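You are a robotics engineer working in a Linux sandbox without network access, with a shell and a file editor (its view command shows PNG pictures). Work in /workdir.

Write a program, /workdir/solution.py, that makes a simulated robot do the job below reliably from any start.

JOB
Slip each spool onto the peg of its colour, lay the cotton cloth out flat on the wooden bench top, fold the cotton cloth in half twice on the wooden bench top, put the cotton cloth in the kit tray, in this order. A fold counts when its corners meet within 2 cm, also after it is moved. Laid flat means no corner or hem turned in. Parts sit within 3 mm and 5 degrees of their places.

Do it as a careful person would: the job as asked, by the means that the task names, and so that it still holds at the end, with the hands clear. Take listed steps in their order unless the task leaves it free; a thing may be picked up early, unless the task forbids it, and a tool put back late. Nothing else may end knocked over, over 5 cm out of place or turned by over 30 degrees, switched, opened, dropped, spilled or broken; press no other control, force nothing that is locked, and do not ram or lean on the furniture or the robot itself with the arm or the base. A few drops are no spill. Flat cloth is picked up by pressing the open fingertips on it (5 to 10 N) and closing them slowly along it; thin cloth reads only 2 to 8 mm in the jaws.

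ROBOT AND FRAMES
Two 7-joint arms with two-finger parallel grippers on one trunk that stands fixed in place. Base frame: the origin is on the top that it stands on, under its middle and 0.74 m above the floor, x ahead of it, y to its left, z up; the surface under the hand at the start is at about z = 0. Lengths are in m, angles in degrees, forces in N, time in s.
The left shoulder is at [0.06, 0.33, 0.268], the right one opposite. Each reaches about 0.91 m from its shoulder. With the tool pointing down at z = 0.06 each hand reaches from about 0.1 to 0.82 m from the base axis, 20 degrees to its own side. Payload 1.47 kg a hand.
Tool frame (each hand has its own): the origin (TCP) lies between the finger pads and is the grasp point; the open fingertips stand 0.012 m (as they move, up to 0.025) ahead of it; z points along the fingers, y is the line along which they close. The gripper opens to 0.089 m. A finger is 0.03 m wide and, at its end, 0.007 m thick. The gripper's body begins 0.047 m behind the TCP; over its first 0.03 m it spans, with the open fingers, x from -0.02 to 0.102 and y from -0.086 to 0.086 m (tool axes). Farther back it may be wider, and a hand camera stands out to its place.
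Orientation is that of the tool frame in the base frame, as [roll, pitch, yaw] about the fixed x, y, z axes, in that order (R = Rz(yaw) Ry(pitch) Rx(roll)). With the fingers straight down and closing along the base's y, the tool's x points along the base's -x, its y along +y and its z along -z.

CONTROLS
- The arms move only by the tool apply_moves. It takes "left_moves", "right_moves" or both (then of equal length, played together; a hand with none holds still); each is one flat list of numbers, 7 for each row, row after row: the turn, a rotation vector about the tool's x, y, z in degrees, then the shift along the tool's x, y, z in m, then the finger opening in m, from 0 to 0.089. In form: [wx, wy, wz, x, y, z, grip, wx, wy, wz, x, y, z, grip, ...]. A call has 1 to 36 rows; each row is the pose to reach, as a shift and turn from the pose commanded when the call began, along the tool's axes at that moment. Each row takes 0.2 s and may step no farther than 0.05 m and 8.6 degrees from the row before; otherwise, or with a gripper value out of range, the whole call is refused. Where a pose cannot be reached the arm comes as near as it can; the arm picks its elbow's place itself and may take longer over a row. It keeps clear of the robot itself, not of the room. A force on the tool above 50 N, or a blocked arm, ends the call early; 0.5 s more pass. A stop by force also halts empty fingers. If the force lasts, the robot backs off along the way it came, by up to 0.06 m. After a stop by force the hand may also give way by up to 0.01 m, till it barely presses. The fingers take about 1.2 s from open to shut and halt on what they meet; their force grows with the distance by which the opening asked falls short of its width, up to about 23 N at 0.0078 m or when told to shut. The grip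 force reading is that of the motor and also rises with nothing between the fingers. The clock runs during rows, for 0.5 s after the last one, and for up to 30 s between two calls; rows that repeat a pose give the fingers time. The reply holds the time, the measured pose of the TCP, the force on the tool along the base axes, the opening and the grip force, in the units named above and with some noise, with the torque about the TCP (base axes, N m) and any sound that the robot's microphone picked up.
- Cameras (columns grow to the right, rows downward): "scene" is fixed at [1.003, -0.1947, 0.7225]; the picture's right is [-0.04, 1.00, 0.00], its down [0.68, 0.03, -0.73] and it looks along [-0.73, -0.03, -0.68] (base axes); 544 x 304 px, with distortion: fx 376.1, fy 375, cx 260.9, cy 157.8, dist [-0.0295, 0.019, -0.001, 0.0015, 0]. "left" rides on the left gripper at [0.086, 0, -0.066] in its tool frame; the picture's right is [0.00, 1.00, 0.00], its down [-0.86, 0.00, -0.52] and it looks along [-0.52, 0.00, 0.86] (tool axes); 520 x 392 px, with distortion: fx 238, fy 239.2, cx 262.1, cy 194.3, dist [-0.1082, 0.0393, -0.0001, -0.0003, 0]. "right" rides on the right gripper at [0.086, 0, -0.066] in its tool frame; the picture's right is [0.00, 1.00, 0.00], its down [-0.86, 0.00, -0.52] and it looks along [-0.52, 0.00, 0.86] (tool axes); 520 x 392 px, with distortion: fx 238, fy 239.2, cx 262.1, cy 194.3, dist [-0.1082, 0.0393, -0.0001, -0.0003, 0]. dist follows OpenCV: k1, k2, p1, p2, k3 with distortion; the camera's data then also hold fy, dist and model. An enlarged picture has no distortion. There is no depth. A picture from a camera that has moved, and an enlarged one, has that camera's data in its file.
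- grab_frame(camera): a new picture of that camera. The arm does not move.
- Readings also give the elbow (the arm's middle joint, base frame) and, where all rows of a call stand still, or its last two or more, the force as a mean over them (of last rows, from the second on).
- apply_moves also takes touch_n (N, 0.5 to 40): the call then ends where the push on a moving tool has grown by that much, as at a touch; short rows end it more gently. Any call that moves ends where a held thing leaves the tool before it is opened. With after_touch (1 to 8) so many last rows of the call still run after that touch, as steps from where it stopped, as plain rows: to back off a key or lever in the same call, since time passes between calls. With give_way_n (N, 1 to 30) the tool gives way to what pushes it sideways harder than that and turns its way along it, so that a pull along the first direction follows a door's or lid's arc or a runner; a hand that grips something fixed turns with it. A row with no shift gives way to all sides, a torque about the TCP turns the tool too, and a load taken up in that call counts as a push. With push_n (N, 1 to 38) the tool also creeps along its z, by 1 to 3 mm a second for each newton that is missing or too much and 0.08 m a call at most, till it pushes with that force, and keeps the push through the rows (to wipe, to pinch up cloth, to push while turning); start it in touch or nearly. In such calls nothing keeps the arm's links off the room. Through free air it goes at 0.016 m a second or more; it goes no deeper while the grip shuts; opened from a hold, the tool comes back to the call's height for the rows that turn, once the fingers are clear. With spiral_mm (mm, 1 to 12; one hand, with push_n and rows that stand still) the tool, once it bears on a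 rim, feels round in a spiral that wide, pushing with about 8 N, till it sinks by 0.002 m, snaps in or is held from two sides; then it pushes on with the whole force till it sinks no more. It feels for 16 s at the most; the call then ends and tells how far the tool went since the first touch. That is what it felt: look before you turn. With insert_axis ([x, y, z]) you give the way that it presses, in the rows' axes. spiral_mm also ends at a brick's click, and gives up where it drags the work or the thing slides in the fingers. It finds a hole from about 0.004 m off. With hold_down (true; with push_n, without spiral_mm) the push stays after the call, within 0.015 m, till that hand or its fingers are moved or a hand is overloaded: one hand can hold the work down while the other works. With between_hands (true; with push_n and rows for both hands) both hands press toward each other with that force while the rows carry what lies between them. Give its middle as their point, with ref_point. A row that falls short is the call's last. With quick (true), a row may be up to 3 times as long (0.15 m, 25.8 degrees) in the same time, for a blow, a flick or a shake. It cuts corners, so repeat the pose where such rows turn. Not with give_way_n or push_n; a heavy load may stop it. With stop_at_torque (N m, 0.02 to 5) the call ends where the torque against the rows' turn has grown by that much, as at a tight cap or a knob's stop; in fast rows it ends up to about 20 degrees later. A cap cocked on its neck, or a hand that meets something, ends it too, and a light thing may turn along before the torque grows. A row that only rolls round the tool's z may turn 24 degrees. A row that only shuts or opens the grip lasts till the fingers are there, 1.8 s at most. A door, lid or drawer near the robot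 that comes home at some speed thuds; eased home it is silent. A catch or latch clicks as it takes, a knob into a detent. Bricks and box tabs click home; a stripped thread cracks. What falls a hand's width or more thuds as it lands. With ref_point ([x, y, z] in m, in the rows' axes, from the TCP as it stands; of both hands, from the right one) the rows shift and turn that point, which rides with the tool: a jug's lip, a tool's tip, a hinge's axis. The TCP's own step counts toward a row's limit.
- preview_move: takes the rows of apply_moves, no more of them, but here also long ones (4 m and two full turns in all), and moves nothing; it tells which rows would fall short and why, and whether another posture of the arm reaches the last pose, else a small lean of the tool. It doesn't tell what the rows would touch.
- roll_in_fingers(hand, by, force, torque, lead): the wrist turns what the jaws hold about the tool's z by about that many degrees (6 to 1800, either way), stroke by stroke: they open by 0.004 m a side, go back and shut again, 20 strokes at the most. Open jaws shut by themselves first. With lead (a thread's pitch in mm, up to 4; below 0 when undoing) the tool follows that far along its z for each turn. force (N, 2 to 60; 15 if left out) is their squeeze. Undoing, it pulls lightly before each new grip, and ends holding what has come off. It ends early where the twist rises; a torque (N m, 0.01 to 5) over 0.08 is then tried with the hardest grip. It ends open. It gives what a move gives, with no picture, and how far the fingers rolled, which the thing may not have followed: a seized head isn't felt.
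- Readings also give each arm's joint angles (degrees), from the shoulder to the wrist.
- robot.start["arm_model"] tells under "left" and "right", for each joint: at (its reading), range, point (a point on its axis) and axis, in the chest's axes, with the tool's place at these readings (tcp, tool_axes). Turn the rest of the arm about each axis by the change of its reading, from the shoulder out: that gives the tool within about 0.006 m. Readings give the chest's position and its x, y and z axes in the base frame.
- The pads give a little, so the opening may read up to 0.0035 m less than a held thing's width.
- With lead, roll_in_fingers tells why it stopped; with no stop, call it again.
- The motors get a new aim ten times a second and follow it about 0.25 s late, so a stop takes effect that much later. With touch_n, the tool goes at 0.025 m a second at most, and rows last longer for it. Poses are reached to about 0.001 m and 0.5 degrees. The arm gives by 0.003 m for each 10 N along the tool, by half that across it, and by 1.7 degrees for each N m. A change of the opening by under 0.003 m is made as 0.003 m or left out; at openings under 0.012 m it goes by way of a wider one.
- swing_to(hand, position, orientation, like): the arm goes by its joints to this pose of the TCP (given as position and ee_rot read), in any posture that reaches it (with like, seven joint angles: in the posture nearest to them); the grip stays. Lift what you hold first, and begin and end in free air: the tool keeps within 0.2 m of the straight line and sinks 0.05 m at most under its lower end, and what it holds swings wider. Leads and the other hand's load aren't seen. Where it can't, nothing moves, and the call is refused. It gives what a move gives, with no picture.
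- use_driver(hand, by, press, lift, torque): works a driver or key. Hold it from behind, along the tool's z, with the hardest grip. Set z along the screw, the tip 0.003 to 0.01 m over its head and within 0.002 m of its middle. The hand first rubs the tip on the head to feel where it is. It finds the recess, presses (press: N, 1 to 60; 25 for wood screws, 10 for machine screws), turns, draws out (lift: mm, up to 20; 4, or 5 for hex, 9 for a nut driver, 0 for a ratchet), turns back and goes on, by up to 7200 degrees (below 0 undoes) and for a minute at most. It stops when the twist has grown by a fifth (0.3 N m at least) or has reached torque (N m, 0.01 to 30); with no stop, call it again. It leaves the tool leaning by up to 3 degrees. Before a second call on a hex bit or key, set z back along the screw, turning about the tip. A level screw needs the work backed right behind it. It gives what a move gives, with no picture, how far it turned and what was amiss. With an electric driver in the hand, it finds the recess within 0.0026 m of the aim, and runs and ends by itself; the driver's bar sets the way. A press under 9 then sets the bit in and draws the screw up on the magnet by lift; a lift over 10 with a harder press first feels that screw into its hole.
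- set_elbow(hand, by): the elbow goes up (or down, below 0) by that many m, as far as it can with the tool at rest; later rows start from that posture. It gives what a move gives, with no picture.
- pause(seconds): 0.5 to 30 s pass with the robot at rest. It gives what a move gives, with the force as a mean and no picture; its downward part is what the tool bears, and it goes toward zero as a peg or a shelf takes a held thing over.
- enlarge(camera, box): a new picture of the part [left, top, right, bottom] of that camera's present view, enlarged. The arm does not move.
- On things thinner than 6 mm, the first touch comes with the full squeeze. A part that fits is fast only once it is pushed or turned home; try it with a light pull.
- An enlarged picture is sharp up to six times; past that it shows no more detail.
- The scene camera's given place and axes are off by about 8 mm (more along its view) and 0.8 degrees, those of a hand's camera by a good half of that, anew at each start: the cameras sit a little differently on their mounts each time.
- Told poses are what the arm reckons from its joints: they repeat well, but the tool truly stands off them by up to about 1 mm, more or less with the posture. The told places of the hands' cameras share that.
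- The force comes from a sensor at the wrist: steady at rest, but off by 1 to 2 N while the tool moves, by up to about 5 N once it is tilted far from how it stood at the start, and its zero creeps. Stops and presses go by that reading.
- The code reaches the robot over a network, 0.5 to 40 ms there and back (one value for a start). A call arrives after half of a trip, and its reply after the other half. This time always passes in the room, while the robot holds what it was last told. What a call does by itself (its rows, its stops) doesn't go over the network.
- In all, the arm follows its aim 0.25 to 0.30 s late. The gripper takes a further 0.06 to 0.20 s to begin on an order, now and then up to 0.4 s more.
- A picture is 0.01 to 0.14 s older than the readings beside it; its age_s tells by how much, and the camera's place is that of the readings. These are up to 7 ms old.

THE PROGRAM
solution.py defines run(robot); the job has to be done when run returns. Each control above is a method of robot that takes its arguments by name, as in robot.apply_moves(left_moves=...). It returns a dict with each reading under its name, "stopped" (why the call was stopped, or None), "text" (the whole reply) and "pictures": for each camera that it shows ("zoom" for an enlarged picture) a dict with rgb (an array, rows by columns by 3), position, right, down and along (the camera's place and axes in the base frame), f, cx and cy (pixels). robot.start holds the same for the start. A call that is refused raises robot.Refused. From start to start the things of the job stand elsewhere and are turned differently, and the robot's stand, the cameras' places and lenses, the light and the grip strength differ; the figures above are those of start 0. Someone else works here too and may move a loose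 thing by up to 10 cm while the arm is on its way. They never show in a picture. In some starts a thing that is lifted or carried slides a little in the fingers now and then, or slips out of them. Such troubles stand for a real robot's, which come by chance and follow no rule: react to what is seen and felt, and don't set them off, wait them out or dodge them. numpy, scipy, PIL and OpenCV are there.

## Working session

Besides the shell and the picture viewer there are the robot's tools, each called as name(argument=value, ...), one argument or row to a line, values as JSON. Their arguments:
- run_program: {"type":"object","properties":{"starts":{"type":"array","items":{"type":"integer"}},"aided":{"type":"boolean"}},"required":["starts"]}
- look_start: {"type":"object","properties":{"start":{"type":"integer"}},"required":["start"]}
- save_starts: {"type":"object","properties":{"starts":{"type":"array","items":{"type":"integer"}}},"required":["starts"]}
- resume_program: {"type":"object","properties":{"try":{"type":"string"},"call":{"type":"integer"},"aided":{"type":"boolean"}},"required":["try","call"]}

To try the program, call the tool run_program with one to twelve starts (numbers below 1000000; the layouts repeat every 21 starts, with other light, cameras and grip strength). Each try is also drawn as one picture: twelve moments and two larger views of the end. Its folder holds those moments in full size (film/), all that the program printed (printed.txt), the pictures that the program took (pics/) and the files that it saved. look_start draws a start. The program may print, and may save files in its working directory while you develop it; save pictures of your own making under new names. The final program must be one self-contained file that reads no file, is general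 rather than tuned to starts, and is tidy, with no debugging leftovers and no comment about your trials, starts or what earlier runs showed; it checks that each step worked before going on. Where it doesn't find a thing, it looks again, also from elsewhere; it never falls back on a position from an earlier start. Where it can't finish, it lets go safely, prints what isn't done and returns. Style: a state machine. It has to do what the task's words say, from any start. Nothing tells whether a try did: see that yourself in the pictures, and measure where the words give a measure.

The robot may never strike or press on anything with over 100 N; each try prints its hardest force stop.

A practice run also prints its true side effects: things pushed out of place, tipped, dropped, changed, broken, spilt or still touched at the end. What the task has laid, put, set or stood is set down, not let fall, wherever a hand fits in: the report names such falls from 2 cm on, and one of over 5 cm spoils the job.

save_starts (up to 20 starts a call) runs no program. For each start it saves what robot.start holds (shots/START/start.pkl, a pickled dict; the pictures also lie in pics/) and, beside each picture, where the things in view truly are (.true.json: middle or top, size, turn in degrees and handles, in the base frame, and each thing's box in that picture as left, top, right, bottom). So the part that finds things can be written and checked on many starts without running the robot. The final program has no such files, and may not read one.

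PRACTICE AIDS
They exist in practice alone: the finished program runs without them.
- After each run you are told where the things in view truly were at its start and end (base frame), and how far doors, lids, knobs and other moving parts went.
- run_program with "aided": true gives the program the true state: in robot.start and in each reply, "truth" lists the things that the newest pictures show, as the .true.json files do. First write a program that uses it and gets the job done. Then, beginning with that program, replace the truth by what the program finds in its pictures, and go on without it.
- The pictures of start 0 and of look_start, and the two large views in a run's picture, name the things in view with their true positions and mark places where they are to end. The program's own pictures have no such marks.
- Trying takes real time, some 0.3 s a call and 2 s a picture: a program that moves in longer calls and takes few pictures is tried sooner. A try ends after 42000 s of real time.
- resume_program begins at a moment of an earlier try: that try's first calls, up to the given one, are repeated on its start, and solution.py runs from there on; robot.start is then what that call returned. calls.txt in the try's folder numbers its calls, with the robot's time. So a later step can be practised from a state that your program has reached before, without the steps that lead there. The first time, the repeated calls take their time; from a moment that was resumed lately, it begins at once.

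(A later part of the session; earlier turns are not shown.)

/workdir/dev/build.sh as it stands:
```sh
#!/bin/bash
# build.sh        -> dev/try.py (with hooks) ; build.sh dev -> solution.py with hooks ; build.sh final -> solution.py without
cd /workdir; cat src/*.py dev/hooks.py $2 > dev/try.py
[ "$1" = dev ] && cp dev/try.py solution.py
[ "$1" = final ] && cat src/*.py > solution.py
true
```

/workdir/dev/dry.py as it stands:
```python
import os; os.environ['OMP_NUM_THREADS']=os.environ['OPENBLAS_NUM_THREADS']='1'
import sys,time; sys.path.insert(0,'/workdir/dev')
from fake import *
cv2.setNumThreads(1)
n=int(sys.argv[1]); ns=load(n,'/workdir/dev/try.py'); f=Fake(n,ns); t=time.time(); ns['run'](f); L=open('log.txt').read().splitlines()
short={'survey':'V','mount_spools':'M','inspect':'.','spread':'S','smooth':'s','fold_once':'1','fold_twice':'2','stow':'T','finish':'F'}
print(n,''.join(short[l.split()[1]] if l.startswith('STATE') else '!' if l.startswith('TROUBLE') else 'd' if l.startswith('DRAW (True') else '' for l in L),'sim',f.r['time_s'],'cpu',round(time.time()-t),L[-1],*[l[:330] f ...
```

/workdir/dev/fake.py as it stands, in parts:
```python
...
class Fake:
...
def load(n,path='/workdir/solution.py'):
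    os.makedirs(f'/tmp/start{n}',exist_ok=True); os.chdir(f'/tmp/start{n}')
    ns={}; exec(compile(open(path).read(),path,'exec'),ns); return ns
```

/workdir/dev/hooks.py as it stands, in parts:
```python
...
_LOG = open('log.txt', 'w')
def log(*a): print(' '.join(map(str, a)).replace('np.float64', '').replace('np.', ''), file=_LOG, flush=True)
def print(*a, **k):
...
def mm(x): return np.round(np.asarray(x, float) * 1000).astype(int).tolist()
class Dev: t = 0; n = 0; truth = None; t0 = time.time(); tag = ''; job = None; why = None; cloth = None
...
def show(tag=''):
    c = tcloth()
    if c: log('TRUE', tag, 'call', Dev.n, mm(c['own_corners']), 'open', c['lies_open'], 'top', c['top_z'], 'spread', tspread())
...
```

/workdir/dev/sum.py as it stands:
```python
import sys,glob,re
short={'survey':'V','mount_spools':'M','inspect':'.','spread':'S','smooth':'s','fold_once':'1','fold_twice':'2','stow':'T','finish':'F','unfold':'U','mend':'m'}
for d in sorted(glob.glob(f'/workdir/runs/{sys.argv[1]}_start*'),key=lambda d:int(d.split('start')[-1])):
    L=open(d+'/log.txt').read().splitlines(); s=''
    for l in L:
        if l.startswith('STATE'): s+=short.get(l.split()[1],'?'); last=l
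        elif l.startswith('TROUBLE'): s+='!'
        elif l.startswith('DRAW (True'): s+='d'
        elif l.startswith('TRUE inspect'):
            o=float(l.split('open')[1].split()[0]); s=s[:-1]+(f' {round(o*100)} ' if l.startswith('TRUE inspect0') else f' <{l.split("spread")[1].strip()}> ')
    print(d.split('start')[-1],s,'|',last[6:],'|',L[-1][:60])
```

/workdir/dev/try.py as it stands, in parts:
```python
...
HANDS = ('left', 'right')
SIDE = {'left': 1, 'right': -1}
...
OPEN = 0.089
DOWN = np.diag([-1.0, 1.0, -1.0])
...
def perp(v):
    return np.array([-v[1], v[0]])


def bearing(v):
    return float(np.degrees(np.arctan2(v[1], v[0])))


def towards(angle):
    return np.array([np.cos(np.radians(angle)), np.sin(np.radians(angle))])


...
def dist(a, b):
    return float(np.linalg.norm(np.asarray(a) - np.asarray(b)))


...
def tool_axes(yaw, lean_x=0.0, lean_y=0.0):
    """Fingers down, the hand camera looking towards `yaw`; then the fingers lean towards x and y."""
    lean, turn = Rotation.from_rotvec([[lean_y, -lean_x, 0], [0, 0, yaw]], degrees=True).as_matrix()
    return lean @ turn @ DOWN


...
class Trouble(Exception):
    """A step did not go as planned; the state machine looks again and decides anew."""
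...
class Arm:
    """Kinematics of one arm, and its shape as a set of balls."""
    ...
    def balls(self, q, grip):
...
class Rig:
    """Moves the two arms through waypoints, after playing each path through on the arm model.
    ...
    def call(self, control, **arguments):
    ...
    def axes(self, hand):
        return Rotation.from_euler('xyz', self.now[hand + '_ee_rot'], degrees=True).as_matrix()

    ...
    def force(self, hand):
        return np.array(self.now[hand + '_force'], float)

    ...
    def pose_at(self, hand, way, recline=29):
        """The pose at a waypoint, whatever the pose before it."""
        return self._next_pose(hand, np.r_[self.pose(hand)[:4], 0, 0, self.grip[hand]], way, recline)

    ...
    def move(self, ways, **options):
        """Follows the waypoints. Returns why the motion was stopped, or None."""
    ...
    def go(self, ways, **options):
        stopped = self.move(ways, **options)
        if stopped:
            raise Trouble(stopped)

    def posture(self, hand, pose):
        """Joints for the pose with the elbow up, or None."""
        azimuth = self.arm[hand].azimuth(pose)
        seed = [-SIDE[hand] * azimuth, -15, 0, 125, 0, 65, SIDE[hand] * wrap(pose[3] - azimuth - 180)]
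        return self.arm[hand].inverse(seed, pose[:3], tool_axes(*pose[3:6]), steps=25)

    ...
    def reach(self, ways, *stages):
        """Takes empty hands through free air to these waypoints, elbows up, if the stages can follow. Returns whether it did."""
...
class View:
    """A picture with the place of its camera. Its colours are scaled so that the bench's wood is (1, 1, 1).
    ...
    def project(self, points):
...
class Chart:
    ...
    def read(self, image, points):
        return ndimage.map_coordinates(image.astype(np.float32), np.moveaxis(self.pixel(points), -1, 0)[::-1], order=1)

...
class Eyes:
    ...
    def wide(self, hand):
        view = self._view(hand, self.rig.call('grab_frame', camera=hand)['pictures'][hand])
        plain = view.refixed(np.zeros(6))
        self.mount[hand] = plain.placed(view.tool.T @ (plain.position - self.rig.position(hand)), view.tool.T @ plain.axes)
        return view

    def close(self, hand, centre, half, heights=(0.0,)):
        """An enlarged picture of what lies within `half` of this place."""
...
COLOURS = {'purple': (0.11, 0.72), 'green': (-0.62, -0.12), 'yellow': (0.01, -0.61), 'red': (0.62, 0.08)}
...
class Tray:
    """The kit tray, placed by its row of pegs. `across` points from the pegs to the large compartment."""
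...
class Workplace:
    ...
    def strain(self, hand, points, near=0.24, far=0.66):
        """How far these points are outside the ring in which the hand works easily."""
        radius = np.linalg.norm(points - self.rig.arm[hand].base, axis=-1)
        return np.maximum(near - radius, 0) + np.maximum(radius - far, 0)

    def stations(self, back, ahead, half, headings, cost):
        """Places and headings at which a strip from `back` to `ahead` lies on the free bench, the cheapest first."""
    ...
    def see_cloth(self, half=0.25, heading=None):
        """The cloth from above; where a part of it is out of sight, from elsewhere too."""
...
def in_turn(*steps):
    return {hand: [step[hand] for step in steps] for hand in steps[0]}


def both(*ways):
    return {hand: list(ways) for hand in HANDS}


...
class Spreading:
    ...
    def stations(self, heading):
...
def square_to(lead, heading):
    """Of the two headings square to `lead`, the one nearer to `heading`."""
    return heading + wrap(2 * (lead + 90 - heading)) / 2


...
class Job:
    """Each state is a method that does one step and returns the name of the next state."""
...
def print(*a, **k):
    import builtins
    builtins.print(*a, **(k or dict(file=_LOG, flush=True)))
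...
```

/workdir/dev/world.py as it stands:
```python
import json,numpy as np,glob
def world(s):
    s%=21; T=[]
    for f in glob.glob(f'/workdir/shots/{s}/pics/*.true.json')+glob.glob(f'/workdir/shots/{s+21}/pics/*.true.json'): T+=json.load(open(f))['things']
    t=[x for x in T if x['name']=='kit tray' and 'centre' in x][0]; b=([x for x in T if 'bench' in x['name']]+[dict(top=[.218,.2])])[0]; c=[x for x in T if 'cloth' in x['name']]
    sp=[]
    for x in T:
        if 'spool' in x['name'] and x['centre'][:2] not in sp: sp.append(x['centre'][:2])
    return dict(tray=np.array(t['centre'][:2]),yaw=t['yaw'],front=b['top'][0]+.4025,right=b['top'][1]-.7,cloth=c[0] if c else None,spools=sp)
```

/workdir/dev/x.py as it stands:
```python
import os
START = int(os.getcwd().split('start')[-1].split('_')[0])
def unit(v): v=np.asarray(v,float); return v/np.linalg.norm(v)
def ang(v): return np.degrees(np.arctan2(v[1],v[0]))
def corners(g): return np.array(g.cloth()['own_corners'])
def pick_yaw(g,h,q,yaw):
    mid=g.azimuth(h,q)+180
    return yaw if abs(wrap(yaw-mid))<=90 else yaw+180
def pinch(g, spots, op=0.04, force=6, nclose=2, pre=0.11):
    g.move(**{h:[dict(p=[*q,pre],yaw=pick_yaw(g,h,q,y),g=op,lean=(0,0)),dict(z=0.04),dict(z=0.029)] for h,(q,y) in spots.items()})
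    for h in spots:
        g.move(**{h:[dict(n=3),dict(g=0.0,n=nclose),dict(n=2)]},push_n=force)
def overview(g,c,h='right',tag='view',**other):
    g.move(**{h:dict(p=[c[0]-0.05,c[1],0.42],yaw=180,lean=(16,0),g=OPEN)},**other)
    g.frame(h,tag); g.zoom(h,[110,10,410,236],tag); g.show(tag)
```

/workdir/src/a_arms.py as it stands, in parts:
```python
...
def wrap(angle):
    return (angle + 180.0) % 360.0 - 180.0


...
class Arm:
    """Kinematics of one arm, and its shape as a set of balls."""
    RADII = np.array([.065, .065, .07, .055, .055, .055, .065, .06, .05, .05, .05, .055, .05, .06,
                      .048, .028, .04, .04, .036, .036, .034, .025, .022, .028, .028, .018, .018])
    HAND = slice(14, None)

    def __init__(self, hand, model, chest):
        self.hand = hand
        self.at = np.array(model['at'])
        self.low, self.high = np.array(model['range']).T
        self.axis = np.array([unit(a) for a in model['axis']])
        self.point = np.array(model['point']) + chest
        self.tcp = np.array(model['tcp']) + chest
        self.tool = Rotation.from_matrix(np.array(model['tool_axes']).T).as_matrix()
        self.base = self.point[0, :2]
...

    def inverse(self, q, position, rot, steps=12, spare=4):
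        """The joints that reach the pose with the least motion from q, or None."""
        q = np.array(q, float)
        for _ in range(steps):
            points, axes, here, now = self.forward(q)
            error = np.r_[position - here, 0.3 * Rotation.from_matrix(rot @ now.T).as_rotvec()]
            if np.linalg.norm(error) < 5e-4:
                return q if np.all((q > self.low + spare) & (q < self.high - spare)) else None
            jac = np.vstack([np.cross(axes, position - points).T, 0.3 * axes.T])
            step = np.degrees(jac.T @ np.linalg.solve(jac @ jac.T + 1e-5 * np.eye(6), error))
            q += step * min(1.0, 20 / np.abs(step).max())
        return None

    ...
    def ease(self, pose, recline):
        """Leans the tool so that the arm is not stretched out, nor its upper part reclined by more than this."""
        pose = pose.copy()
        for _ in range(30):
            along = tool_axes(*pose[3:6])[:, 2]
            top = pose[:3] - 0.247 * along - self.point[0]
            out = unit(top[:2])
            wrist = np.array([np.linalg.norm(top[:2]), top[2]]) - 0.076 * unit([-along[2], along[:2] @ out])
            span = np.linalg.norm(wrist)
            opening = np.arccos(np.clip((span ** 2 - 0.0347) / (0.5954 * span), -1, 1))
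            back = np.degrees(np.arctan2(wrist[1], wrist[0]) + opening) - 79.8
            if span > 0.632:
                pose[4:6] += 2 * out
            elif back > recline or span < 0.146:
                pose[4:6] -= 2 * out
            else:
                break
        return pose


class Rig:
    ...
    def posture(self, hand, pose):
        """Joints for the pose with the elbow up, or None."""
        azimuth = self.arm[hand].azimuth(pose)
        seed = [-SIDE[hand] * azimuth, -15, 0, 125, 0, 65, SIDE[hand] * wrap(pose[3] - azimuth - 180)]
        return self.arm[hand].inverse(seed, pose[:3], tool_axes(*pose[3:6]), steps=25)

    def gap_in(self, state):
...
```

```bash
cd /workdir
grep -n "SURVEY\|FIRST\|SEEN inspect1\|TRUE inspect1" runs/027_start29/log.txt | head; grep -n "\[14[0-9]\]" runs/027_start29/log.txt | cut -c1-200; sed -n 140,152p runs/027_start29/calls.txt | cut -c1-150; ls runs/027_start29/k1[45]*; cat dev/vis.py; python3 dev/sum.py 027
```

```text
10:SURVEY front 615 right -519 tray [365, 340] cloth [262, -335] {'left': ([0, -2, 6], [0.06, 0.13, 0.32]), 'right': ([-3, 0, 0], [-0.01, -0.39, 0.05])}
206:FIRST ([380, 0], 68, (-3.4))
210:SEEN inspect1 area 0.505 cut 0 ('corners', [[516, -145], [576, 24], [255, 154], [180, -8]], 'sides', [363, 179, 346, 179], 'gaps', [1, 1, 2, 4]) -> fold_twice
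211:TRUE inspect1 call 147 [[182, -4, 2], [510, -140, 3], [518, -142, 1], [189, -8, 1]] open 0.52 top 0.005 spread [8, 363]
247:SEEN inspect1 area 0.505 cut 0 ('corners', [[527, -132], [565, 51], [247, 151], [182, -15]], 'sides', [364, 187, 333, 178], 'gaps', [11, 0, 1, 6]) -> spread
248:TRUE inspect1 call 168 [[188, -14, 1], [512, -117, 3], [525, -119, 1], [187, -8, 1]] open 0.5 top 0.016 spread [13, 356]
193:  [140] t=244.3 l p=[0.3675, 0.0986, 0.0319] o=[90, 0, 0] F=[-0.3, 0.4, -0.1] w=0.0451 gf=0.1 j=[36, 7, 1, 147, 0, 26, -53]  
194:  [140] t=244.3 r p=[0.3717, -0.2218, 0.0319] o=[-89, 0, 0] F=[-0.5, -0.2, -0.1] w=0.0451 gf=0.1 j=[20, -1, -1, 158, 0, 23, -72]  
195:  [141] t=250.8 l p=[0.3693, 0.0976, 0.0261] o=[90, 0, 0] F=[0.0, 0.2, 6.8] w=0.0022 gf=6.5 j=[35, 8, 1, 147, 0, 24, -53] push_n=7 
196:  [141] t=250.8 r p=[0.3724, -0.2212, 0.0259] o=[-89, 0, 0] F=[-2.5, -0.2, 9.5] w=0.0022 gf=8.9 j=[20, 0, 0, 158, 0, 21, -72] push_n=7 
197:  [142] t=251.8 l p=[0.3678, 0.0986, 0.0359] o=[90, 0, 0] F=[-0.3, 0.0, 0.1] w=0.0022 gf=6.7 j=[35, 6, 2, 147, 0, 26, -53]  
198:  [142] t=251.8 r p=[0.371, -0.2218, 0.0383] o=[-89, 0, 0] F=[-0.3, 0.0, -0.4] w=0.0022 gf=8.0 j=[20, -3, 0, 158, 0, 24, -72]  
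200:  [143] t=256.2 l p=[0.1791, -0.0777, 0.2092] o=[158, 0, 0] F=[-0.2, 0.2, -0.3] w=0.0022 gf=6.1 j=[36, -9, 37, 128, 6, 60, 47]  
201:  [143] t=256.2 r p=[0.4732, -0.1941, 0.2095] o=[-22, 0, 0] F=[-0.5, -0.4, -0.4] w=0.0022 gf=8.4 j=[26, -5, -8, 126, -1, 59, -139]  
202:  [144] t=261.1 l p=[0.2662, 0.1419, 0.028] o=[158, -7, -19] F=[0.1, 0.0, 0.1] w=0.0022 gf=5.9 j=[42, -9, -5, 168, 51, 24, -33]  
203:  [144] t=261.1 r p=[0.5589, 0.0236, 0.0276] o=[-22, -7, -19] F=[-0.5, -0.3, -0.1] w=0.0022 gf=8.0 j=[40, 57, -2, 62, -8, 78, -116]  
204:  [145] t=264.2 l p=[0.2798, 0.1744, 0.12] o=[158, -3, 2] F=[-0.3, 0.1, 0.1] w=0.0204 gf=0.0 j=[24, -28, 11, 161, 7, 51, 8]  
205:  [145] t=264.2 r p=[0.5724, 0.0557, 0.1187] o=[-22, 0, 0] F=[-0.2, -0.2, -0.2] w=0.0204 gf=0.0 j=[36, 40, 1, 78, -1, 62, -120]  
208:  [146] t=267.4 l p=[0.4785, 0.3663, 0.2697] o=[-175, 0, 0] F=[-0.5, 0.2, 0.0] w=0.0884 gf=0.0 j=[4, -11, -8, 121, -2, 70, 1]  
209:  [146] t=267.4 r p=[0.3562, -0.0593, 0.4338] o=[-112, 6, 16] F=[-0.1, -0.2, -0.3] w=0.0884 gf=0.1 j=[38, -25, 0, 112, 9, 78, -31]  
213:  [148] t=270.5 l swing p=[0.4063, 0.0664, 0.1597] o=[-112, -5, -12] F=[0.0, 0.1, 0.3] w=0.0884 gf=0.1 j=[30, -3, 2, 133, 18, 49, 88]  
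214:  [149] t=274.8 r swing p=[0.351, -0.0688, 0.159] o=[68, 2, 5] F=[-0.8, -0.4, -0.4] w=0.0884 gf=0.2 j=[39, -13, 2, 144, 4, 45, 151]  
140 244.3 s apply_moves
141 250.8 s apply_moves
142 251.8 s apply_moves
143 256.2 s apply_moves
144 261.1 s apply_moves
145 264.2 s apply_moves
146 267.4 s apply_moves
147 267.4 s enlarge
148 270.5 s swing_to
149 274.8 s swing_to
150 275.8 s apply_moves
151 275.8 s enlarge
152 275.9 s enlarge
runs/027_start29/k147_inspect1_right.pkl
runs/027_start29/k151_fold_twice_left.pkl
runs/027_start29/k152_fold_twice_right.pkl
import pickle,glob,sys,os,numpy as np,cv2,time,json
ns={}
exec(''.join(open(f).read() for f in sorted(glob.glob('/workdir/src/*.py'))),ns); globals().update(ns)
np.set_printoptions(precision=3,suppress=True,linewidth=200)
def load(f,fix=None):
    d=pickle.load(open(f,'rb')); h=d.get('cam') or ('left' if 'left' in f[-10:] else 'right' if 'right' in f[-10:] else 'scene')
    w=wood_colour(d['pic']['rgb']); w=d.get('wood',np.array([205.,171,140])) if w is None else w
    if fix is None: fix=d.get('fix',np.zeros(6))
    v=View(d['pic'],Rotation.from_euler('xyz',d['r'][h+'_ee_rot'],degrees=True).as_matrix() if h!='scene' else np.eye(3),w,fix); v.truth=d['truth']; v.r=d['r']; v.name=f; v.hand=h; return v
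def dirs(run): return sorted(glob.glob(f'/workdir/runs/{run}_start*'),key=lambda d:int(d.split('start')[-1]))
def show(rgb): return np.ascontiguousarray(np.clip(rgb*[205,171,140],0,255).astype(np.uint8))
def montage(ims,cols,scale=1.0,path='/workdir/dev/v.png'):
    ims=[cv2.resize(np.clip(i,0,255).astype(np.uint8),None,fx=scale,fy=scale,interpolation=cv2.INTER_AREA) for i in ims]
    H=max(i.shape[0] for i in ims); W=max(i.shape[1] for i in ims)
    ims=[cv2.copyMakeBorder(i if i.ndim==3 else np.dstack([i]*3),0,H-i.shape[0],0,W-i.shape[1],0,0) for i in ims]
    while len(ims)%cols: ims.append(ims[0]*0)
    cv2.imwrite(path,np.vstack([np.hstack(ims[i:i+cols]) for i in range(0,len(ims),cols)])[...,::-1])
if os.path.exists('/workdir/dev/v.png'): os.remove('/workdir/dev/v.png')
0 VMM 27 Sd 46 S! 28 S! 22 S 26 sS! 19 S 30 sS 24 sSd 27 S 80 s! 80 s! 80  | inspect t 446.2 real 3587 | Not done: cloth folded twice, cloth in the tray
6 VMM 24 S 59 sS 89 sS 84 sS 94 sS 86 s 86 s 79 S 87 sS! 29 S 34 sS 66 s | smooth t 478.2 real 3274 | Not done: cloth folded twice, cloth in the tray
7 VMM 29 S 83 s 97 s 98 S 92 sS 85 s 90 s 96 S 90 s 99 1 <[8, 354]> 2 <[4, 20]> T <[25, 53]> S! 13 S! 13 S! 13 S! 13 S! 13  | inspect t 540.0 real 3333 | Not done: cloth folded twice, cloth in the tray
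10 VMM 24 S! 24 S! 24 S! 24 S! 24 S! 24 S! 24 S! 24 S! 24 S! 24  | inspect t 172.3 real 639 | Not done: cloth folded twice, cloth in the tray
13 VMM 25 S 52 sS 90 sS 95 s 98 s 98 S 91 s 100 1 <[8, 361]> 2! <[14, 356]> S 91 s 96 s 96 S 92 s 100 1 <[8, 358]> 2! <[17, 353]> 2! <[18, 355]> 2! <[26, 352]> S 90 sS 88  | inspect t 768.9 real 5060 | Not done: cloth folded twice, cloth in the tray
15 VMM 23 S! 28 S 50 sS! 24 S 41 sS! 26 S! 21 S! 21 S! 21 S! 22  | inspect t 459.4 real 3897 | Not done: cloth folded twice, cloth in the tray
16 VMM 26 S 83 s 91 s 95 S 94 s 99 1 <[14, 359]> 2! <[15, 350]> 2! <[18, 311]> S 47 sS 94 s 98 1 <[4, 357]> 2 <[7, 27]> T <[5, 14]> F | finish t 563.1 real 3845 | The job is done.
17 VMM 23 S 59 sS 84 sS 90 s 94 s 98 S 88 sS 91 s 99 1 <[7, 359]> 2! <[35, 355]> S 46 sS 58 sS 42 sS 43  | inspect t 565.9 real 3923 | Not done: cloth folded twice, cloth in the tray
22 VMM 26 S 89 s 94 s 94 Sd 87 S 86 s 88 s 89 Sd 79 S 86 s 91 s 91 Sd 82 S 92 s 94 s 95 Sd 90 S 88 s 95  | inspect t 586.7 real 3215 | Not done: cloth folded twice, cloth in the tray
23 VMM 25 S 59 sS 67 sS 89 s 94 s 94 S 88 s 100 1 <[14, 354]> 2 <[9, 20]> T! <[10, 19]> T! <[10, 20]> T! <[12, 19]> S 33 sS 41 sS 60 sS 65 sS 55  | inspect t 686.5 real 4867 | Not done: cloth folded twice, cloth in the tray
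26 VMM 23 S! 26 S 72 sSd 71 S 77 s 78 sS! 78 S! 77 S! 77 S 91 sS 85 s 93 s | smooth t 410.6 real 2672 | Not done: cloth folded twice, cloth in the tray
29 VMM 27 S 83 s 97 s 98 S 97 s 98 1 <[8, 363]> 2! <[13, 356]> S 37 sS 28 sS 60 sS 63 sS 72 sS 68 sS! 68  | inspect t 557.0 real 3875 | Not done: cloth folded twice, cloth in the tray
```

```bash
cd /workdir; cp -r src src_027; cat > dev/resume.py <<'E'


def resumed(robot, pkl):
    """A Job for a resumed try, with what the earlier try had found."""
    d = pickle.load(open(pkl, 'rb')); s0 = pickle.load(open(f'/workdir/shots/{START}/start.pkl', 'rb')) if START < 40 else None
    for k in ('arm_model', 'chest position'):
        if k not in robot.start: robot.start[k] = s0[k]
    if 'left_position' not in robot.start: robot.start.update(d['r'])
    job = Dev.job = Job(robot); place = job.place
    line = [l for l in open(os.path.dirname(pkl) + '/log.txt') if l.startswith('SURVEY')][0].split()
    place.front, job.rig.right_edge = int(line[2]) / 1000, int(line[4]) / 1000
    import glob
    for h in HANDS:
        x = pickle.load(open(sorted(glob.glob(os.path.dirname(pkl) + f'/k*_{h}.pkl'))[-1], 'rb'))
        place.eyes.fix[h], place.eyes.wood[h] = x['fix'], x['wood']
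        place.eyes.wide(h)
    line = [l for l in open(os.path.dirname(pkl) + '/log.txt') if l.startswith('SPOOLS')][-1]
    pegs = np.array(eval(line.split('pegs')[1])) / 1000
    centre = np.array(eval([l for l in open(os.path.dirname(pkl) + '/log.txt') if l.startswith('SURVEY')][0].split('tray')[1].split('cloth')[0])) / 1000
    place.tray = Tray(pegs, list(COLOURS), centre - pegs.mean(0))
    return job
def snap(tag, centre, half=0.06, hands=HANDS, heights=(0, 0.06)):
    Dev.tag = tag
    for h in hands:
        c = centre[h] if isinstance(centre, dict) else centre
        Dev.job.place.eyes.close(h, np.array(c), half, heights)
    show(tag)
def scene(tag, centre, half=0.2, z=0.05):
    rig = Dev.job.rig; p = pickle.load(open(f'/workdir/shots/{START % 21}/start.pkl', 'rb'))['pictures']['scene']
    q = View(p, np.eye(3), np.ones(3)).project([[*centre, z]])[0]; w = half * 376 / 0.9
    box = [int(np.clip(q[0] - w, 0, 544 - 2 * w)), int(np.clip(q[1] - w * 0.56, 0, 304 - 1.12 * w))]; box += [int(box[0] + 2 * w), int(box[1] + 1.12 * w)]
    if type(rig.robot).__name__ == 'Fake': return
    pic = rig.call('enlarge', camera='scene', box=box)['pictures']['zoom']
    pickle.dump(dict(pic=pic, cam='scene', truth=Dev.truth, r={}), open(f'k{Dev.n:03d}_{tag}_scene.pkl', 'wb')); show(tag)
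E
cat > dev/e21.py <<'E'


TILT, DEPTH, ROLL = 55, 0.018, 40
def attitude(rot):
    lean = unit(rot[:2, 2]) * np.degrees(np.arccos(np.clip(-rot[2, 2], -1, 1)))
    return dict(yaw=bearing((DOWN @ tool_axes(0, *lean).T @ rot @ DOWN)[:, 0]), lean=lean)
def fold2(job, corners, lead_hint=177):
    rig, place = job.rig, job.place
    middles = (corners + np.roll(corners, 1, axis=0)) / 2
    pair = min((middles[::2], middles[1::2]), key=lambda e: dist(*e))
    ends = dict(zip(('right', 'left'), sorted(pair, key=lambda e: e[1])))
    a = unit(ends['left'] - ends['right']); heading = bearing(a); middle = (ends['left'] + ends['right']) / 2; span = dist(*ends.values())
    log('ENDS', mm(list(ends.values())), heading)
    def astride(z, grip, inset=0.029, aside=0.0, **more):
        return {h: dict(tip=[*(ends[h] - SIDE[h] * inset * a + aside * perp(a)), z], yaw=bearing(SIDE[h] * a), lean=-SIDE[h] * TILT * a, grip=grip, **more) for h in HANDS}
    def blades(middle, heading, z, grip, depth=DEPTH, roll=0, span=span, **more):
        a = towards(heading); t = side * perp(a); ways = {}
        for h in HANDS:
            rot = Rotation.from_rotvec([*(roll * perp(t)), 0], degrees=True).as_matrix() @ tool_axes(bearing(SIDE[h] * a), *(-SIDE[h] * TILT * a))
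            ahead = 0.0245 - 0.0125 * np.clip((grip - 0.035) / 0.054, 0, 1) ** 1.6
            edge = [0.015, np.sign(rot[:2, 1] @ t) * (grip / 2 + 0.0035), ahead - DEPTH / np.sin(np.radians(TILT))]
            ways[h] = dict(p=[*(middle + SIDE[h] * a * (span / 2 + DEPTH - depth)), z] - rot @ edge, grip=grip, **attitude(rot), **more)
        return ways
    low = 0.002 + 0.03 * np.sin(np.radians(TILT)) + DEPTH / np.tan(np.radians(TILT))
    def cost(centres, lead):
        start, end = centres - 0.205 * towards(lead), centres + 0.08 * towards(lead)
        return sum(place.strain(h, start, 0.42, 0.7) + place.strain(h, end, 0.36, 0.68) for h in HANDS) + 0.002 * abs(lead - lead_hint) + 0.05 * np.linalg.norm(centres - place.tray.bay, axis=1)
    PROFILE = [(0.285, 0.192, 0), (0.15, 0.153, 0), (0.1, 0.129, 0.15), (0.045, 0.082, 0.6), (0.015, 0.05, 1), (0, 0.036, 1)]
    for centre, lead in place.stations(-0.2, 0.1, 0.1, [*range(161, 202, 8), -20, -10, 0], cost):
        t, turned = towards(lead), square_to(lead, heading); side = np.sign(perp(towards(turned)) @ t); end = centre + 0.08 * t; start = end - PROFILE[0][0] * t
        enter = in_turn(blades(middle, heading, low + 0.004, 0.04, -0.012), blades(middle, heading, low, 0.04, -0.008), blades(middle, heading, low, 0.04, step=0.007))
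        hook = blades(middle, heading, 0.056, 0.04, step=0.006)
        carry = in_turn(*[blades(middle + (start - middle) * s ** 2, heading + (turned - heading) * s, 0.205, 0.0, step=0.025) for s in np.linspace(0, 1, 2 + int(abs(turned - heading) / 15))])
        lay = in_turn(*[blades(end - s * t, turned, z, 0.0, roll=ROLL * share, step=0.022, rows=1 if k else 5) for k, (s, z, share) in enumerate(PROFILE)])
        off = in_turn(blades(end, turned, 0.036, 0.014, roll=ROLL, rows=2), blades(end, turned, 0.036, 0.014, -0.012, roll=ROLL, step=0.008), blades(end, turned, 0.12, 0.014, -0.03, roll=ROLL))
        if rig.reach(astride(0.07, OPEN), astride(0.006, OPEN), enter, hook, carry, lay, off): break
    else: raise Trouble('no plan')
    log('PLAN', mm(centre), lead, side)
    def peek(tag):
        rig.go(in_turn(astride(0.014, OPEN), astride(0.014, OPEN, -0.07)))
        snap(tag, ends); scene(tag, middle)
    for k, g in enumerate((0.047, 0.055)):
        rig.go(in_turn(astride(0.016, OPEN), astride(0.005, OPEN, step=0.006)))
        bias = np.mean([-rig.force(h) @ rig.axes(h)[:, 2] for h in HANDS]); log('BIAS', [rig.force(h).tolist() for h in HANDS], bias)
        rig.move(both(dict(rows=5), dict(grip=g)), push_n=float(np.clip(5 + bias, 1, 12)))
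        rig.move(astride(0.014, g + 0.004, rows=2))
        peek(f'arch{k}')
    rig.go(enter); snap('in', ends, 0.05)
    rig.go(hook); snap('hook', ends, 0.05); scene('hook', middle)
    rig.move(in_turn(blades(middle, heading, 0.056, 0.0, rows=3), blades(middle, heading, 0.056, 0.0, rows=2)))
    snap('clamp', ends, 0.05)
    rig.go(carry); scene('hang', start, 0.25, 0.12)
    rig.go(lay); snap('laid', {h: end + SIDE[h] * 0.089 * towards(turned) for h in HANDS}, 0.07); scene('laid', centre)
    rig.move(off); scene('off', centre)
    place.cloth_at, job.folding.lead = centre, t
def run(robot):
    if type(robot).__name__ == 'Fake':
        d = pickle.load(open('/workdir/runs/027_start29/k147_inspect1_right.pkl', 'rb')); robot.r.update(d['r']); robot.start.update(d['r'])
    job = resumed(robot, '/workdir/runs/027_start29/k147_inspect1_right.pkl')
    try:
        fold2(job, np.array([[516, -145], [576, 24], [255, 154], [180, -8]]) / 1000)
        Dev.tag = 'done'; job.place.see_cloth(0.17, bearing(job.folding.lead)); show('done')
    except Trouble as e:
        log('TROUBLE', e, [f'{x.name}:{x.lineno}' for x in traceback.extract_tb(e.__traceback__)[1:]], Dev.why)
E
cat dev/resume.py dev/e21.py > /tmp/x.py; dev/build.sh dev /tmp/x.py; python3 dev/dry.py 29; cut -c1-170 /tmp/start29/log.txt | head -70
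```

```text
29 ! sim 267.4 cpu 1 TROUBLE no plan ['fold2:1838'] ('gap', (-0.103), 'arms', (0.096), [26, 25], 'wall', [(0.165), (0.165)], [[0.45, 0.05, 0.08], [0.32, -0.04, 0.08]]) TROUBLE no plan ['fold2:1838'] ('gap', (-0.103), 'arms', (0.096), [26, 25], 'wall', [(0.165), (0.165)], [[0.45, 0.05, 0.08], [0.32, -0.04, 0.08]])
ENDS [[348, -76], [416, 89]] 67.81166385870827
TROUBLE no plan ['fold2:1838'] ('gap', (-0.103), 'arms', (0.096), [26, 25], 'wall', [(0.165), (0.165)], [[0.45, 0.05, 0.08], [0.32, -0.04, 0.08]])
```

```bash
cd /workdir; cat > /tmp/t.py <<'E'
import sys; sys.path.insert(0,'/workdir/dev')
from fake import *
ns=load(29,'/workdir/dev/try.py'); globals().update(ns); f=Fake(29,ns); rig=Rig(f); rig.right_edge=-0.519
np.set_printoptions(precision=3,suppress=True,linewidth=200)
print(rig.arm['left'].low,rig.arm['left'].high,rig.arm['right'].low,rig.arm['right'].high)
def terms(balls):
    radii=Arm.RADII; self=rig
    g=[(np.linalg.norm(balls['left'][:, None] - balls['right'], axis=2) - radii[:, None] - radii).min()]
    beside = np.maximum(balls['right'][:, :2] - [self.RACK_FRONT, self.right_edge - 0.015], 0)
    g.append((np.linalg.norm(beside, axis=1) - radii).min())
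    for own in balls.values():
        g+= [(own[:, 0] - radii).min() - self.REAR_LIMIT, self.ELBOW_SWAY - abs((own[5, :2] - own[2, :2]) @ perp(unit(own[11, :2] - own[2, :2]))),(np.linalg.norm(own[:, None] - self.POLE[:, :3], axis=2) - radii[:, None] - self.POLE[:, 3]).min(),(np.linalg.norm(own[Arm.HAND, None] - own[:3], axis=2) - radii[Arm.HAND, None] - radii[:3]).min() + 0.015]
    return np.array(g)
ends={'right':np.array([.348,-.076]),'left':np.array([.416,.089])}; a=unit(ends['left']-ends['right'])
st={}
for h in HANDS:
    pose=rig.pose_at(h,dict(tip=[*(ends[h]-SIDE[h]*.029*a),0.07],yaw=bearing(SIDE[h]*a),lean=-SIDE[h]*55*a,grip=OPEN)); q=rig.posture(h,pose); print(h,pose,q); st[h]=pose,q
print(terms({h:rig.arm[h].balls(q,p[6]) for h,(p,q) in st.items()}))
E
python3 /tmp/t.py
```

```text
(no output)
```

```bash
cd /workdir; sed -i 's/globals().update(ns); f=/globals().update({k:v for k,v in ns.items() if k!="print"}); f=/' /tmp/t.py; python3 /tmp/t.py
```

```text
[-175. -116. -175.   -3. -175.  -95. -175.] [175. 118. 175. 181. 175. 178. 175.] [-175. -116. -175.   -3. -175.  -95. -175.] [175. 118. 175. 181. 175. 178. 175.]
left [  0.409   0.071   0.087  67.602 -20.957 -50.851   0.089] [  37.683   19.4    -25.631  130.541   68.497   71.616 -148.066]
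right [   0.355   -0.058    0.087 -112.398   20.957   50.851    0.089] [ 124.549  -55.639 -104.46   170.775    4.09   -36.96   -74.477]
[ 0.096  0.046  0.165  0.1    0.211  0.292  0.165 -0.102  0.204  0.173]
```

```bash
cd /workdir; python3 - <<'E'
import re
s=open('src/a_arms.py').read()
s=s.replace('''    def inverse(self, q, position, rot, steps=12, spare=4):
        """The joints that reach the pose with the least motion from q, or None."""''','''    def inverse(self, q, position, rot, steps=12, spare=4, free=1.0):
        """The joints that reach the pose with the least motion from q, or None. `free` is zero for joints that are to stay."""''')
s=s.replace("jac = np.vstack([np.cross(axes, position - points).T, 0.3 * axes.T])","jac = np.vstack([np.cross(axes, position - points).T, 0.3 * axes.T]) * free")
s=s.replace('''        azimuth = self.arm[hand].azimuth(pose)
        seed = [-SIDE[hand] * azimuth, -15, 0, 125, 0, 65, SIDE[hand] * wrap(pose[3] - azimuth - 180)]
        return self.arm[hand].inverse(seed, pose[:3], tool_axes(*pose[3:6]), steps=25)
''','''        arm, rot = self.arm[hand], tool_axes(*pose[3:6])
        wrist = pose[:3] - Arm.LENGTH * rot[:, 2]
        azimuth = arm.azimuth(wrist)
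        q = [-SIDE[hand] * azimuth, -15, 0, 125, 0, 65, SIDE[hand] * wrap(pose[3] - azimuth - 180)]
        for share in np.linspace(1, 0, 1 + int(np.linalg.norm(pose[4:6]) / 25), endpoint=False)[::-1]:
            rot = tool_axes(pose[3], *(share * pose[4:6]))
            q = None if q is None else arm.inverse(q, wrist + Arm.LENGTH * rot[:, 2], rot, steps=25, free=np.arange(7) != 2)
        return q
''')
s=s.replace("    HAND = slice(14, None)\n","    HAND = slice(14, None)\n    LENGTH = 0.247\n").replace("pose[:3] - 0.247 * along","pose[:3] - self.LENGTH * along")
open('src/a_arms.py','w').write(s)
E
dev/build.sh dev /tmp/x.py; python3 /tmp/t.py; python3 dev/dry.py 29; cut -c1-170 /tmp/start29/log.txt | head -70
```

```text
[-175. -116. -175.   -3. -175.  -95. -175.] [175. 118. 175. 181. 175. 178. 175.] [-175. -116. -175.   -3. -175.  -95. -175.] [175. 118. 175. 181. 175. 178. 175.]
left [  0.409   0.071   0.087  67.602 -20.957 -50.851   0.089] [  13.39    17.482    0.     131.153   63.232   64.977 -145.424]
right [   0.355   -0.058    0.087 -112.398   20.957   50.851    0.089] [  32.957   -4.136    0.     159.394  128.611   36.581 -156.47 ]
[0.096 0.096 0.165 0.14  0.211 0.292 0.162 0.14  0.204 0.173]
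29 ! sim 267.4 cpu 2 TROUBLE no plan ['fold2:1844'] ('IK', 'right', [0.312, -0.101, 0.028], [0.31, 0.76, -0.57], [28.0, 2.0, -3.0, 168.0, 131.0, 48.0, -171.0]) TROUBLE no plan ['fold2:1844'] ('IK', 'right', [0.312, -0.101, 0.028], [0.31, 0.76, -0.57], [28.0, 2.0, -3.0, 168.0, 131.0, 48.0, -171.0])
ENDS [[348, -76], [416, 89]] 67.81166385870827
TROUBLE no plan ['fold2:1844'] ('IK', 'right', [0.312, -0.101, 0.028], [0.31, 0.76, -0.57], [28.0, 2.0, -3.0, 168.0, 131.0, 48.0, -171.0])
```

```bash
cd /workdir; cat >> /tmp/t.py <<'E'
for h,y in (('right',-0.15),('left',0.01)):
  for hd in (68,90,112):
    a=towards(hd)
    for x in (0.28,0.38,0.5,0.62):
      for z in (0.03,0.19):
        pose=np.array([x,y,z,bearing(SIDE[h]*a),*(-SIDE[h]*55*a),0.0]); rot=tool_axes(*pose[3:6]); arm=rig.arm[h]
        az=arm.azimuth(pose[:3]-0.247*rot[:,2]); out=[]
        for seed in ([-SIDE[h]*az,0,0,130,90,60,-150],[-SIDE[h]*az,0,0,130,-90,-55,10]):
            q=arm.inverse(seed,pose[:3],rot,steps=40,spare=-99,free=np.arange(7)!=2)
            out.append(None if q is None else (q.round().astype(int).tolist(), 'low',round((arm.balls(q,0)[6:23,2]-Arm.RADII[6:23]).min(),3)))
        print(h,hd,x,z,*out)
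E
python3 /tmp/t.py | sed 's/np.float64//g' | awk 'NR>4' | awk 'NR%2==1 || /0.62/'
```

```text
right 68 0.28 0.03 ([14, -3, 0, 176, 121, 51, -172], 'low', (0.036)) ([-12, 45, 0, 175, -60, -69, -42], 'low', (0.036))
right 68 0.38 0.03 ([9, 9, 0, 159, 112, 49, -166], 'low', (0.036)) ([-10, 39, 0, 156, -69, -59, -17], 'low', (0.036))
right 68 0.5 0.03 ([7, 22, 0, 137, 103, 47, -155], 'low', (0.036)) ([-8, 45, 0, 128, -81, -54, 9], 'low', (0.036))
right 68 0.62 0.03 ([5, 36, 0, 114, 92, 47, -141], 'low', (0.036)) ([-6, 58, 0, 91, -97, -53, 38], 'low', (0.036))
right 68 0.62 0.19 ([5, 15, 0, 117, 77, 49, -119], 'low', (0.196)) ([-5, 40, 0, 90, -111, -57, 62], 'low', (0.196))
right 90 0.28 0.03 ([6, 4, 0, 167, 89, 55, -168], 'low', (0.036)) ([-18, 39, 0, 157, -96, -52, -20], 'low', (0.036))
right 90 0.38 0.03 ([4, 15, 0, 149, 82, 56, -160], 'low', (0.036)) ([-11, 43, 0, 135, -103, -56, 3], 'low', (0.036))
right 90 0.5 0.03 ([2, 28, 0, 126, 75, 58, -150], 'low', (0.036)) ([-7, 54, 0, 102, -112, -61, 28], 'low', (0.036))
right 90 0.62 0.03 ([1, 44, 0, 99, 68, 62, -137], 'low', (0.036)) ([-4, 81, 0, 41, -122, -75, 60], 'low', (0.036))
right 90 0.62 0.19 ([0, 26, 0, 101, 61, 70, -122], 'low', (0.196)) ([-3, 63, 0, 47, -124, -81, 72], 'low', (0.196))
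right 112 0.28 0.03 ([5, 11, 0, 156, 65, 60, -165], 'low', (0.036)) ([-9, 42, 0, 137, -121, -55, 1], 'low', (0.036))
right 112 0.38 0.03 ([3, 22, 0, 137, 60, 64, -158], 'low', (0.036)) ([-5, 50, 0, 113, -126, -64, 17], 'low', (0.036))
right 112 0.5 0.03 ([1, 36, 0, 111, 54, 71, -148], 'low', (0.036)) ([-2, 67, 0, 72, -130, -77, 37], 'low', (0.036))
right 112 0.62 0.03 ([0, 55, 0, 77, 50, 81, -136], 'low', (0.036)) None
right 112 0.62 0.19 ([-1, 40, 0, 77, 49, 91, -125], 'low', (0.196)) None
left 68 0.28 0.03 ([32, 16, 0, 148, 88, 54, -160], 'low', (0.036)) ([17, 43, 0, 135, -97, -55, 3], 'low', (0.036))
left 68 0.38 0.03 ([24, 26, 0, 131, 76, 57, -152], 'low', (0.036)) ([14, 51, 0, 109, -111, -60, 23], 'low', (0.036))
left 68 0.5 0.03 ([18, 39, 0, 107, 66, 64, -142], 'low', (0.036)) ([12, 71, 0, 64, -122, -72, 47], 'low', (0.036))
left 68 0.62 0.03 ([13, 58, 0, 73, 58, 74, -129], 'low', (0.036)) None
left 68 0.62 0.19 ([13, 43, 0, 74, 55, 82, -117], 'low', (0.196)) None
left 90 0.28 0.03 ([39, 10, 0, 157, 120, 47, -166], 'low', (0.036)) ([21, 39, 0, 156, -61, -61, -16], 'low', (0.036))
left 90 0.38 0.03 ([29, 19, 0, 142, 104, 48, -157], 'low', (0.036)) ([13, 43, 0, 134, -79, -54, 4], 'low', (0.036))
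left 90 0.5 0.03 ([21, 32, 0, 121, 90, 50, -146], 'low', (0.036)) ([10, 55, 0, 100, -99, -55, 31], 'low', (0.036))
left 90 0.62 0.03 ([16, 47, 0, 95, 77, 54, -132], 'low', (0.036)) None
left 90 0.62 0.19 ([16, 29, 0, 97, 67, 59, -115], 'low', (0.196)) None
left 112 0.28 0.03 ([49, 7, 0, 161, 157, 44, -174], 'low', (0.036)) ([41, 42, 0, 165, -22, -79, -12], 'low', (0.036))
left 112 0.38 0.03 ([36, 15, 0, 148, 139, 41, -166], 'low', (0.036)) ([24, 39, 0, 151, -40, -63, -8], 'low', (0.036))
left 112 0.5 0.03 ([28, 27, 0, 128, 122, 39, -154], 'low', (0.036)) ([14, 45, 0, 127, -59, -51, 9], 'low', (0.036))
left 112 0.62 0.03 ([22, 40, 0, 106, 104, 37, -138], 'low', (0.036)) ([9, 59, 0, 90, -85, -45, 40], 'low', (0.036))
left 112 0.62 0.19 ([22, 21, 0, 111, 85, 36, -114], 'low', (0.196)) ([10, 41, 0, 86, -106, -47, 70], 'low', (0.196))
```

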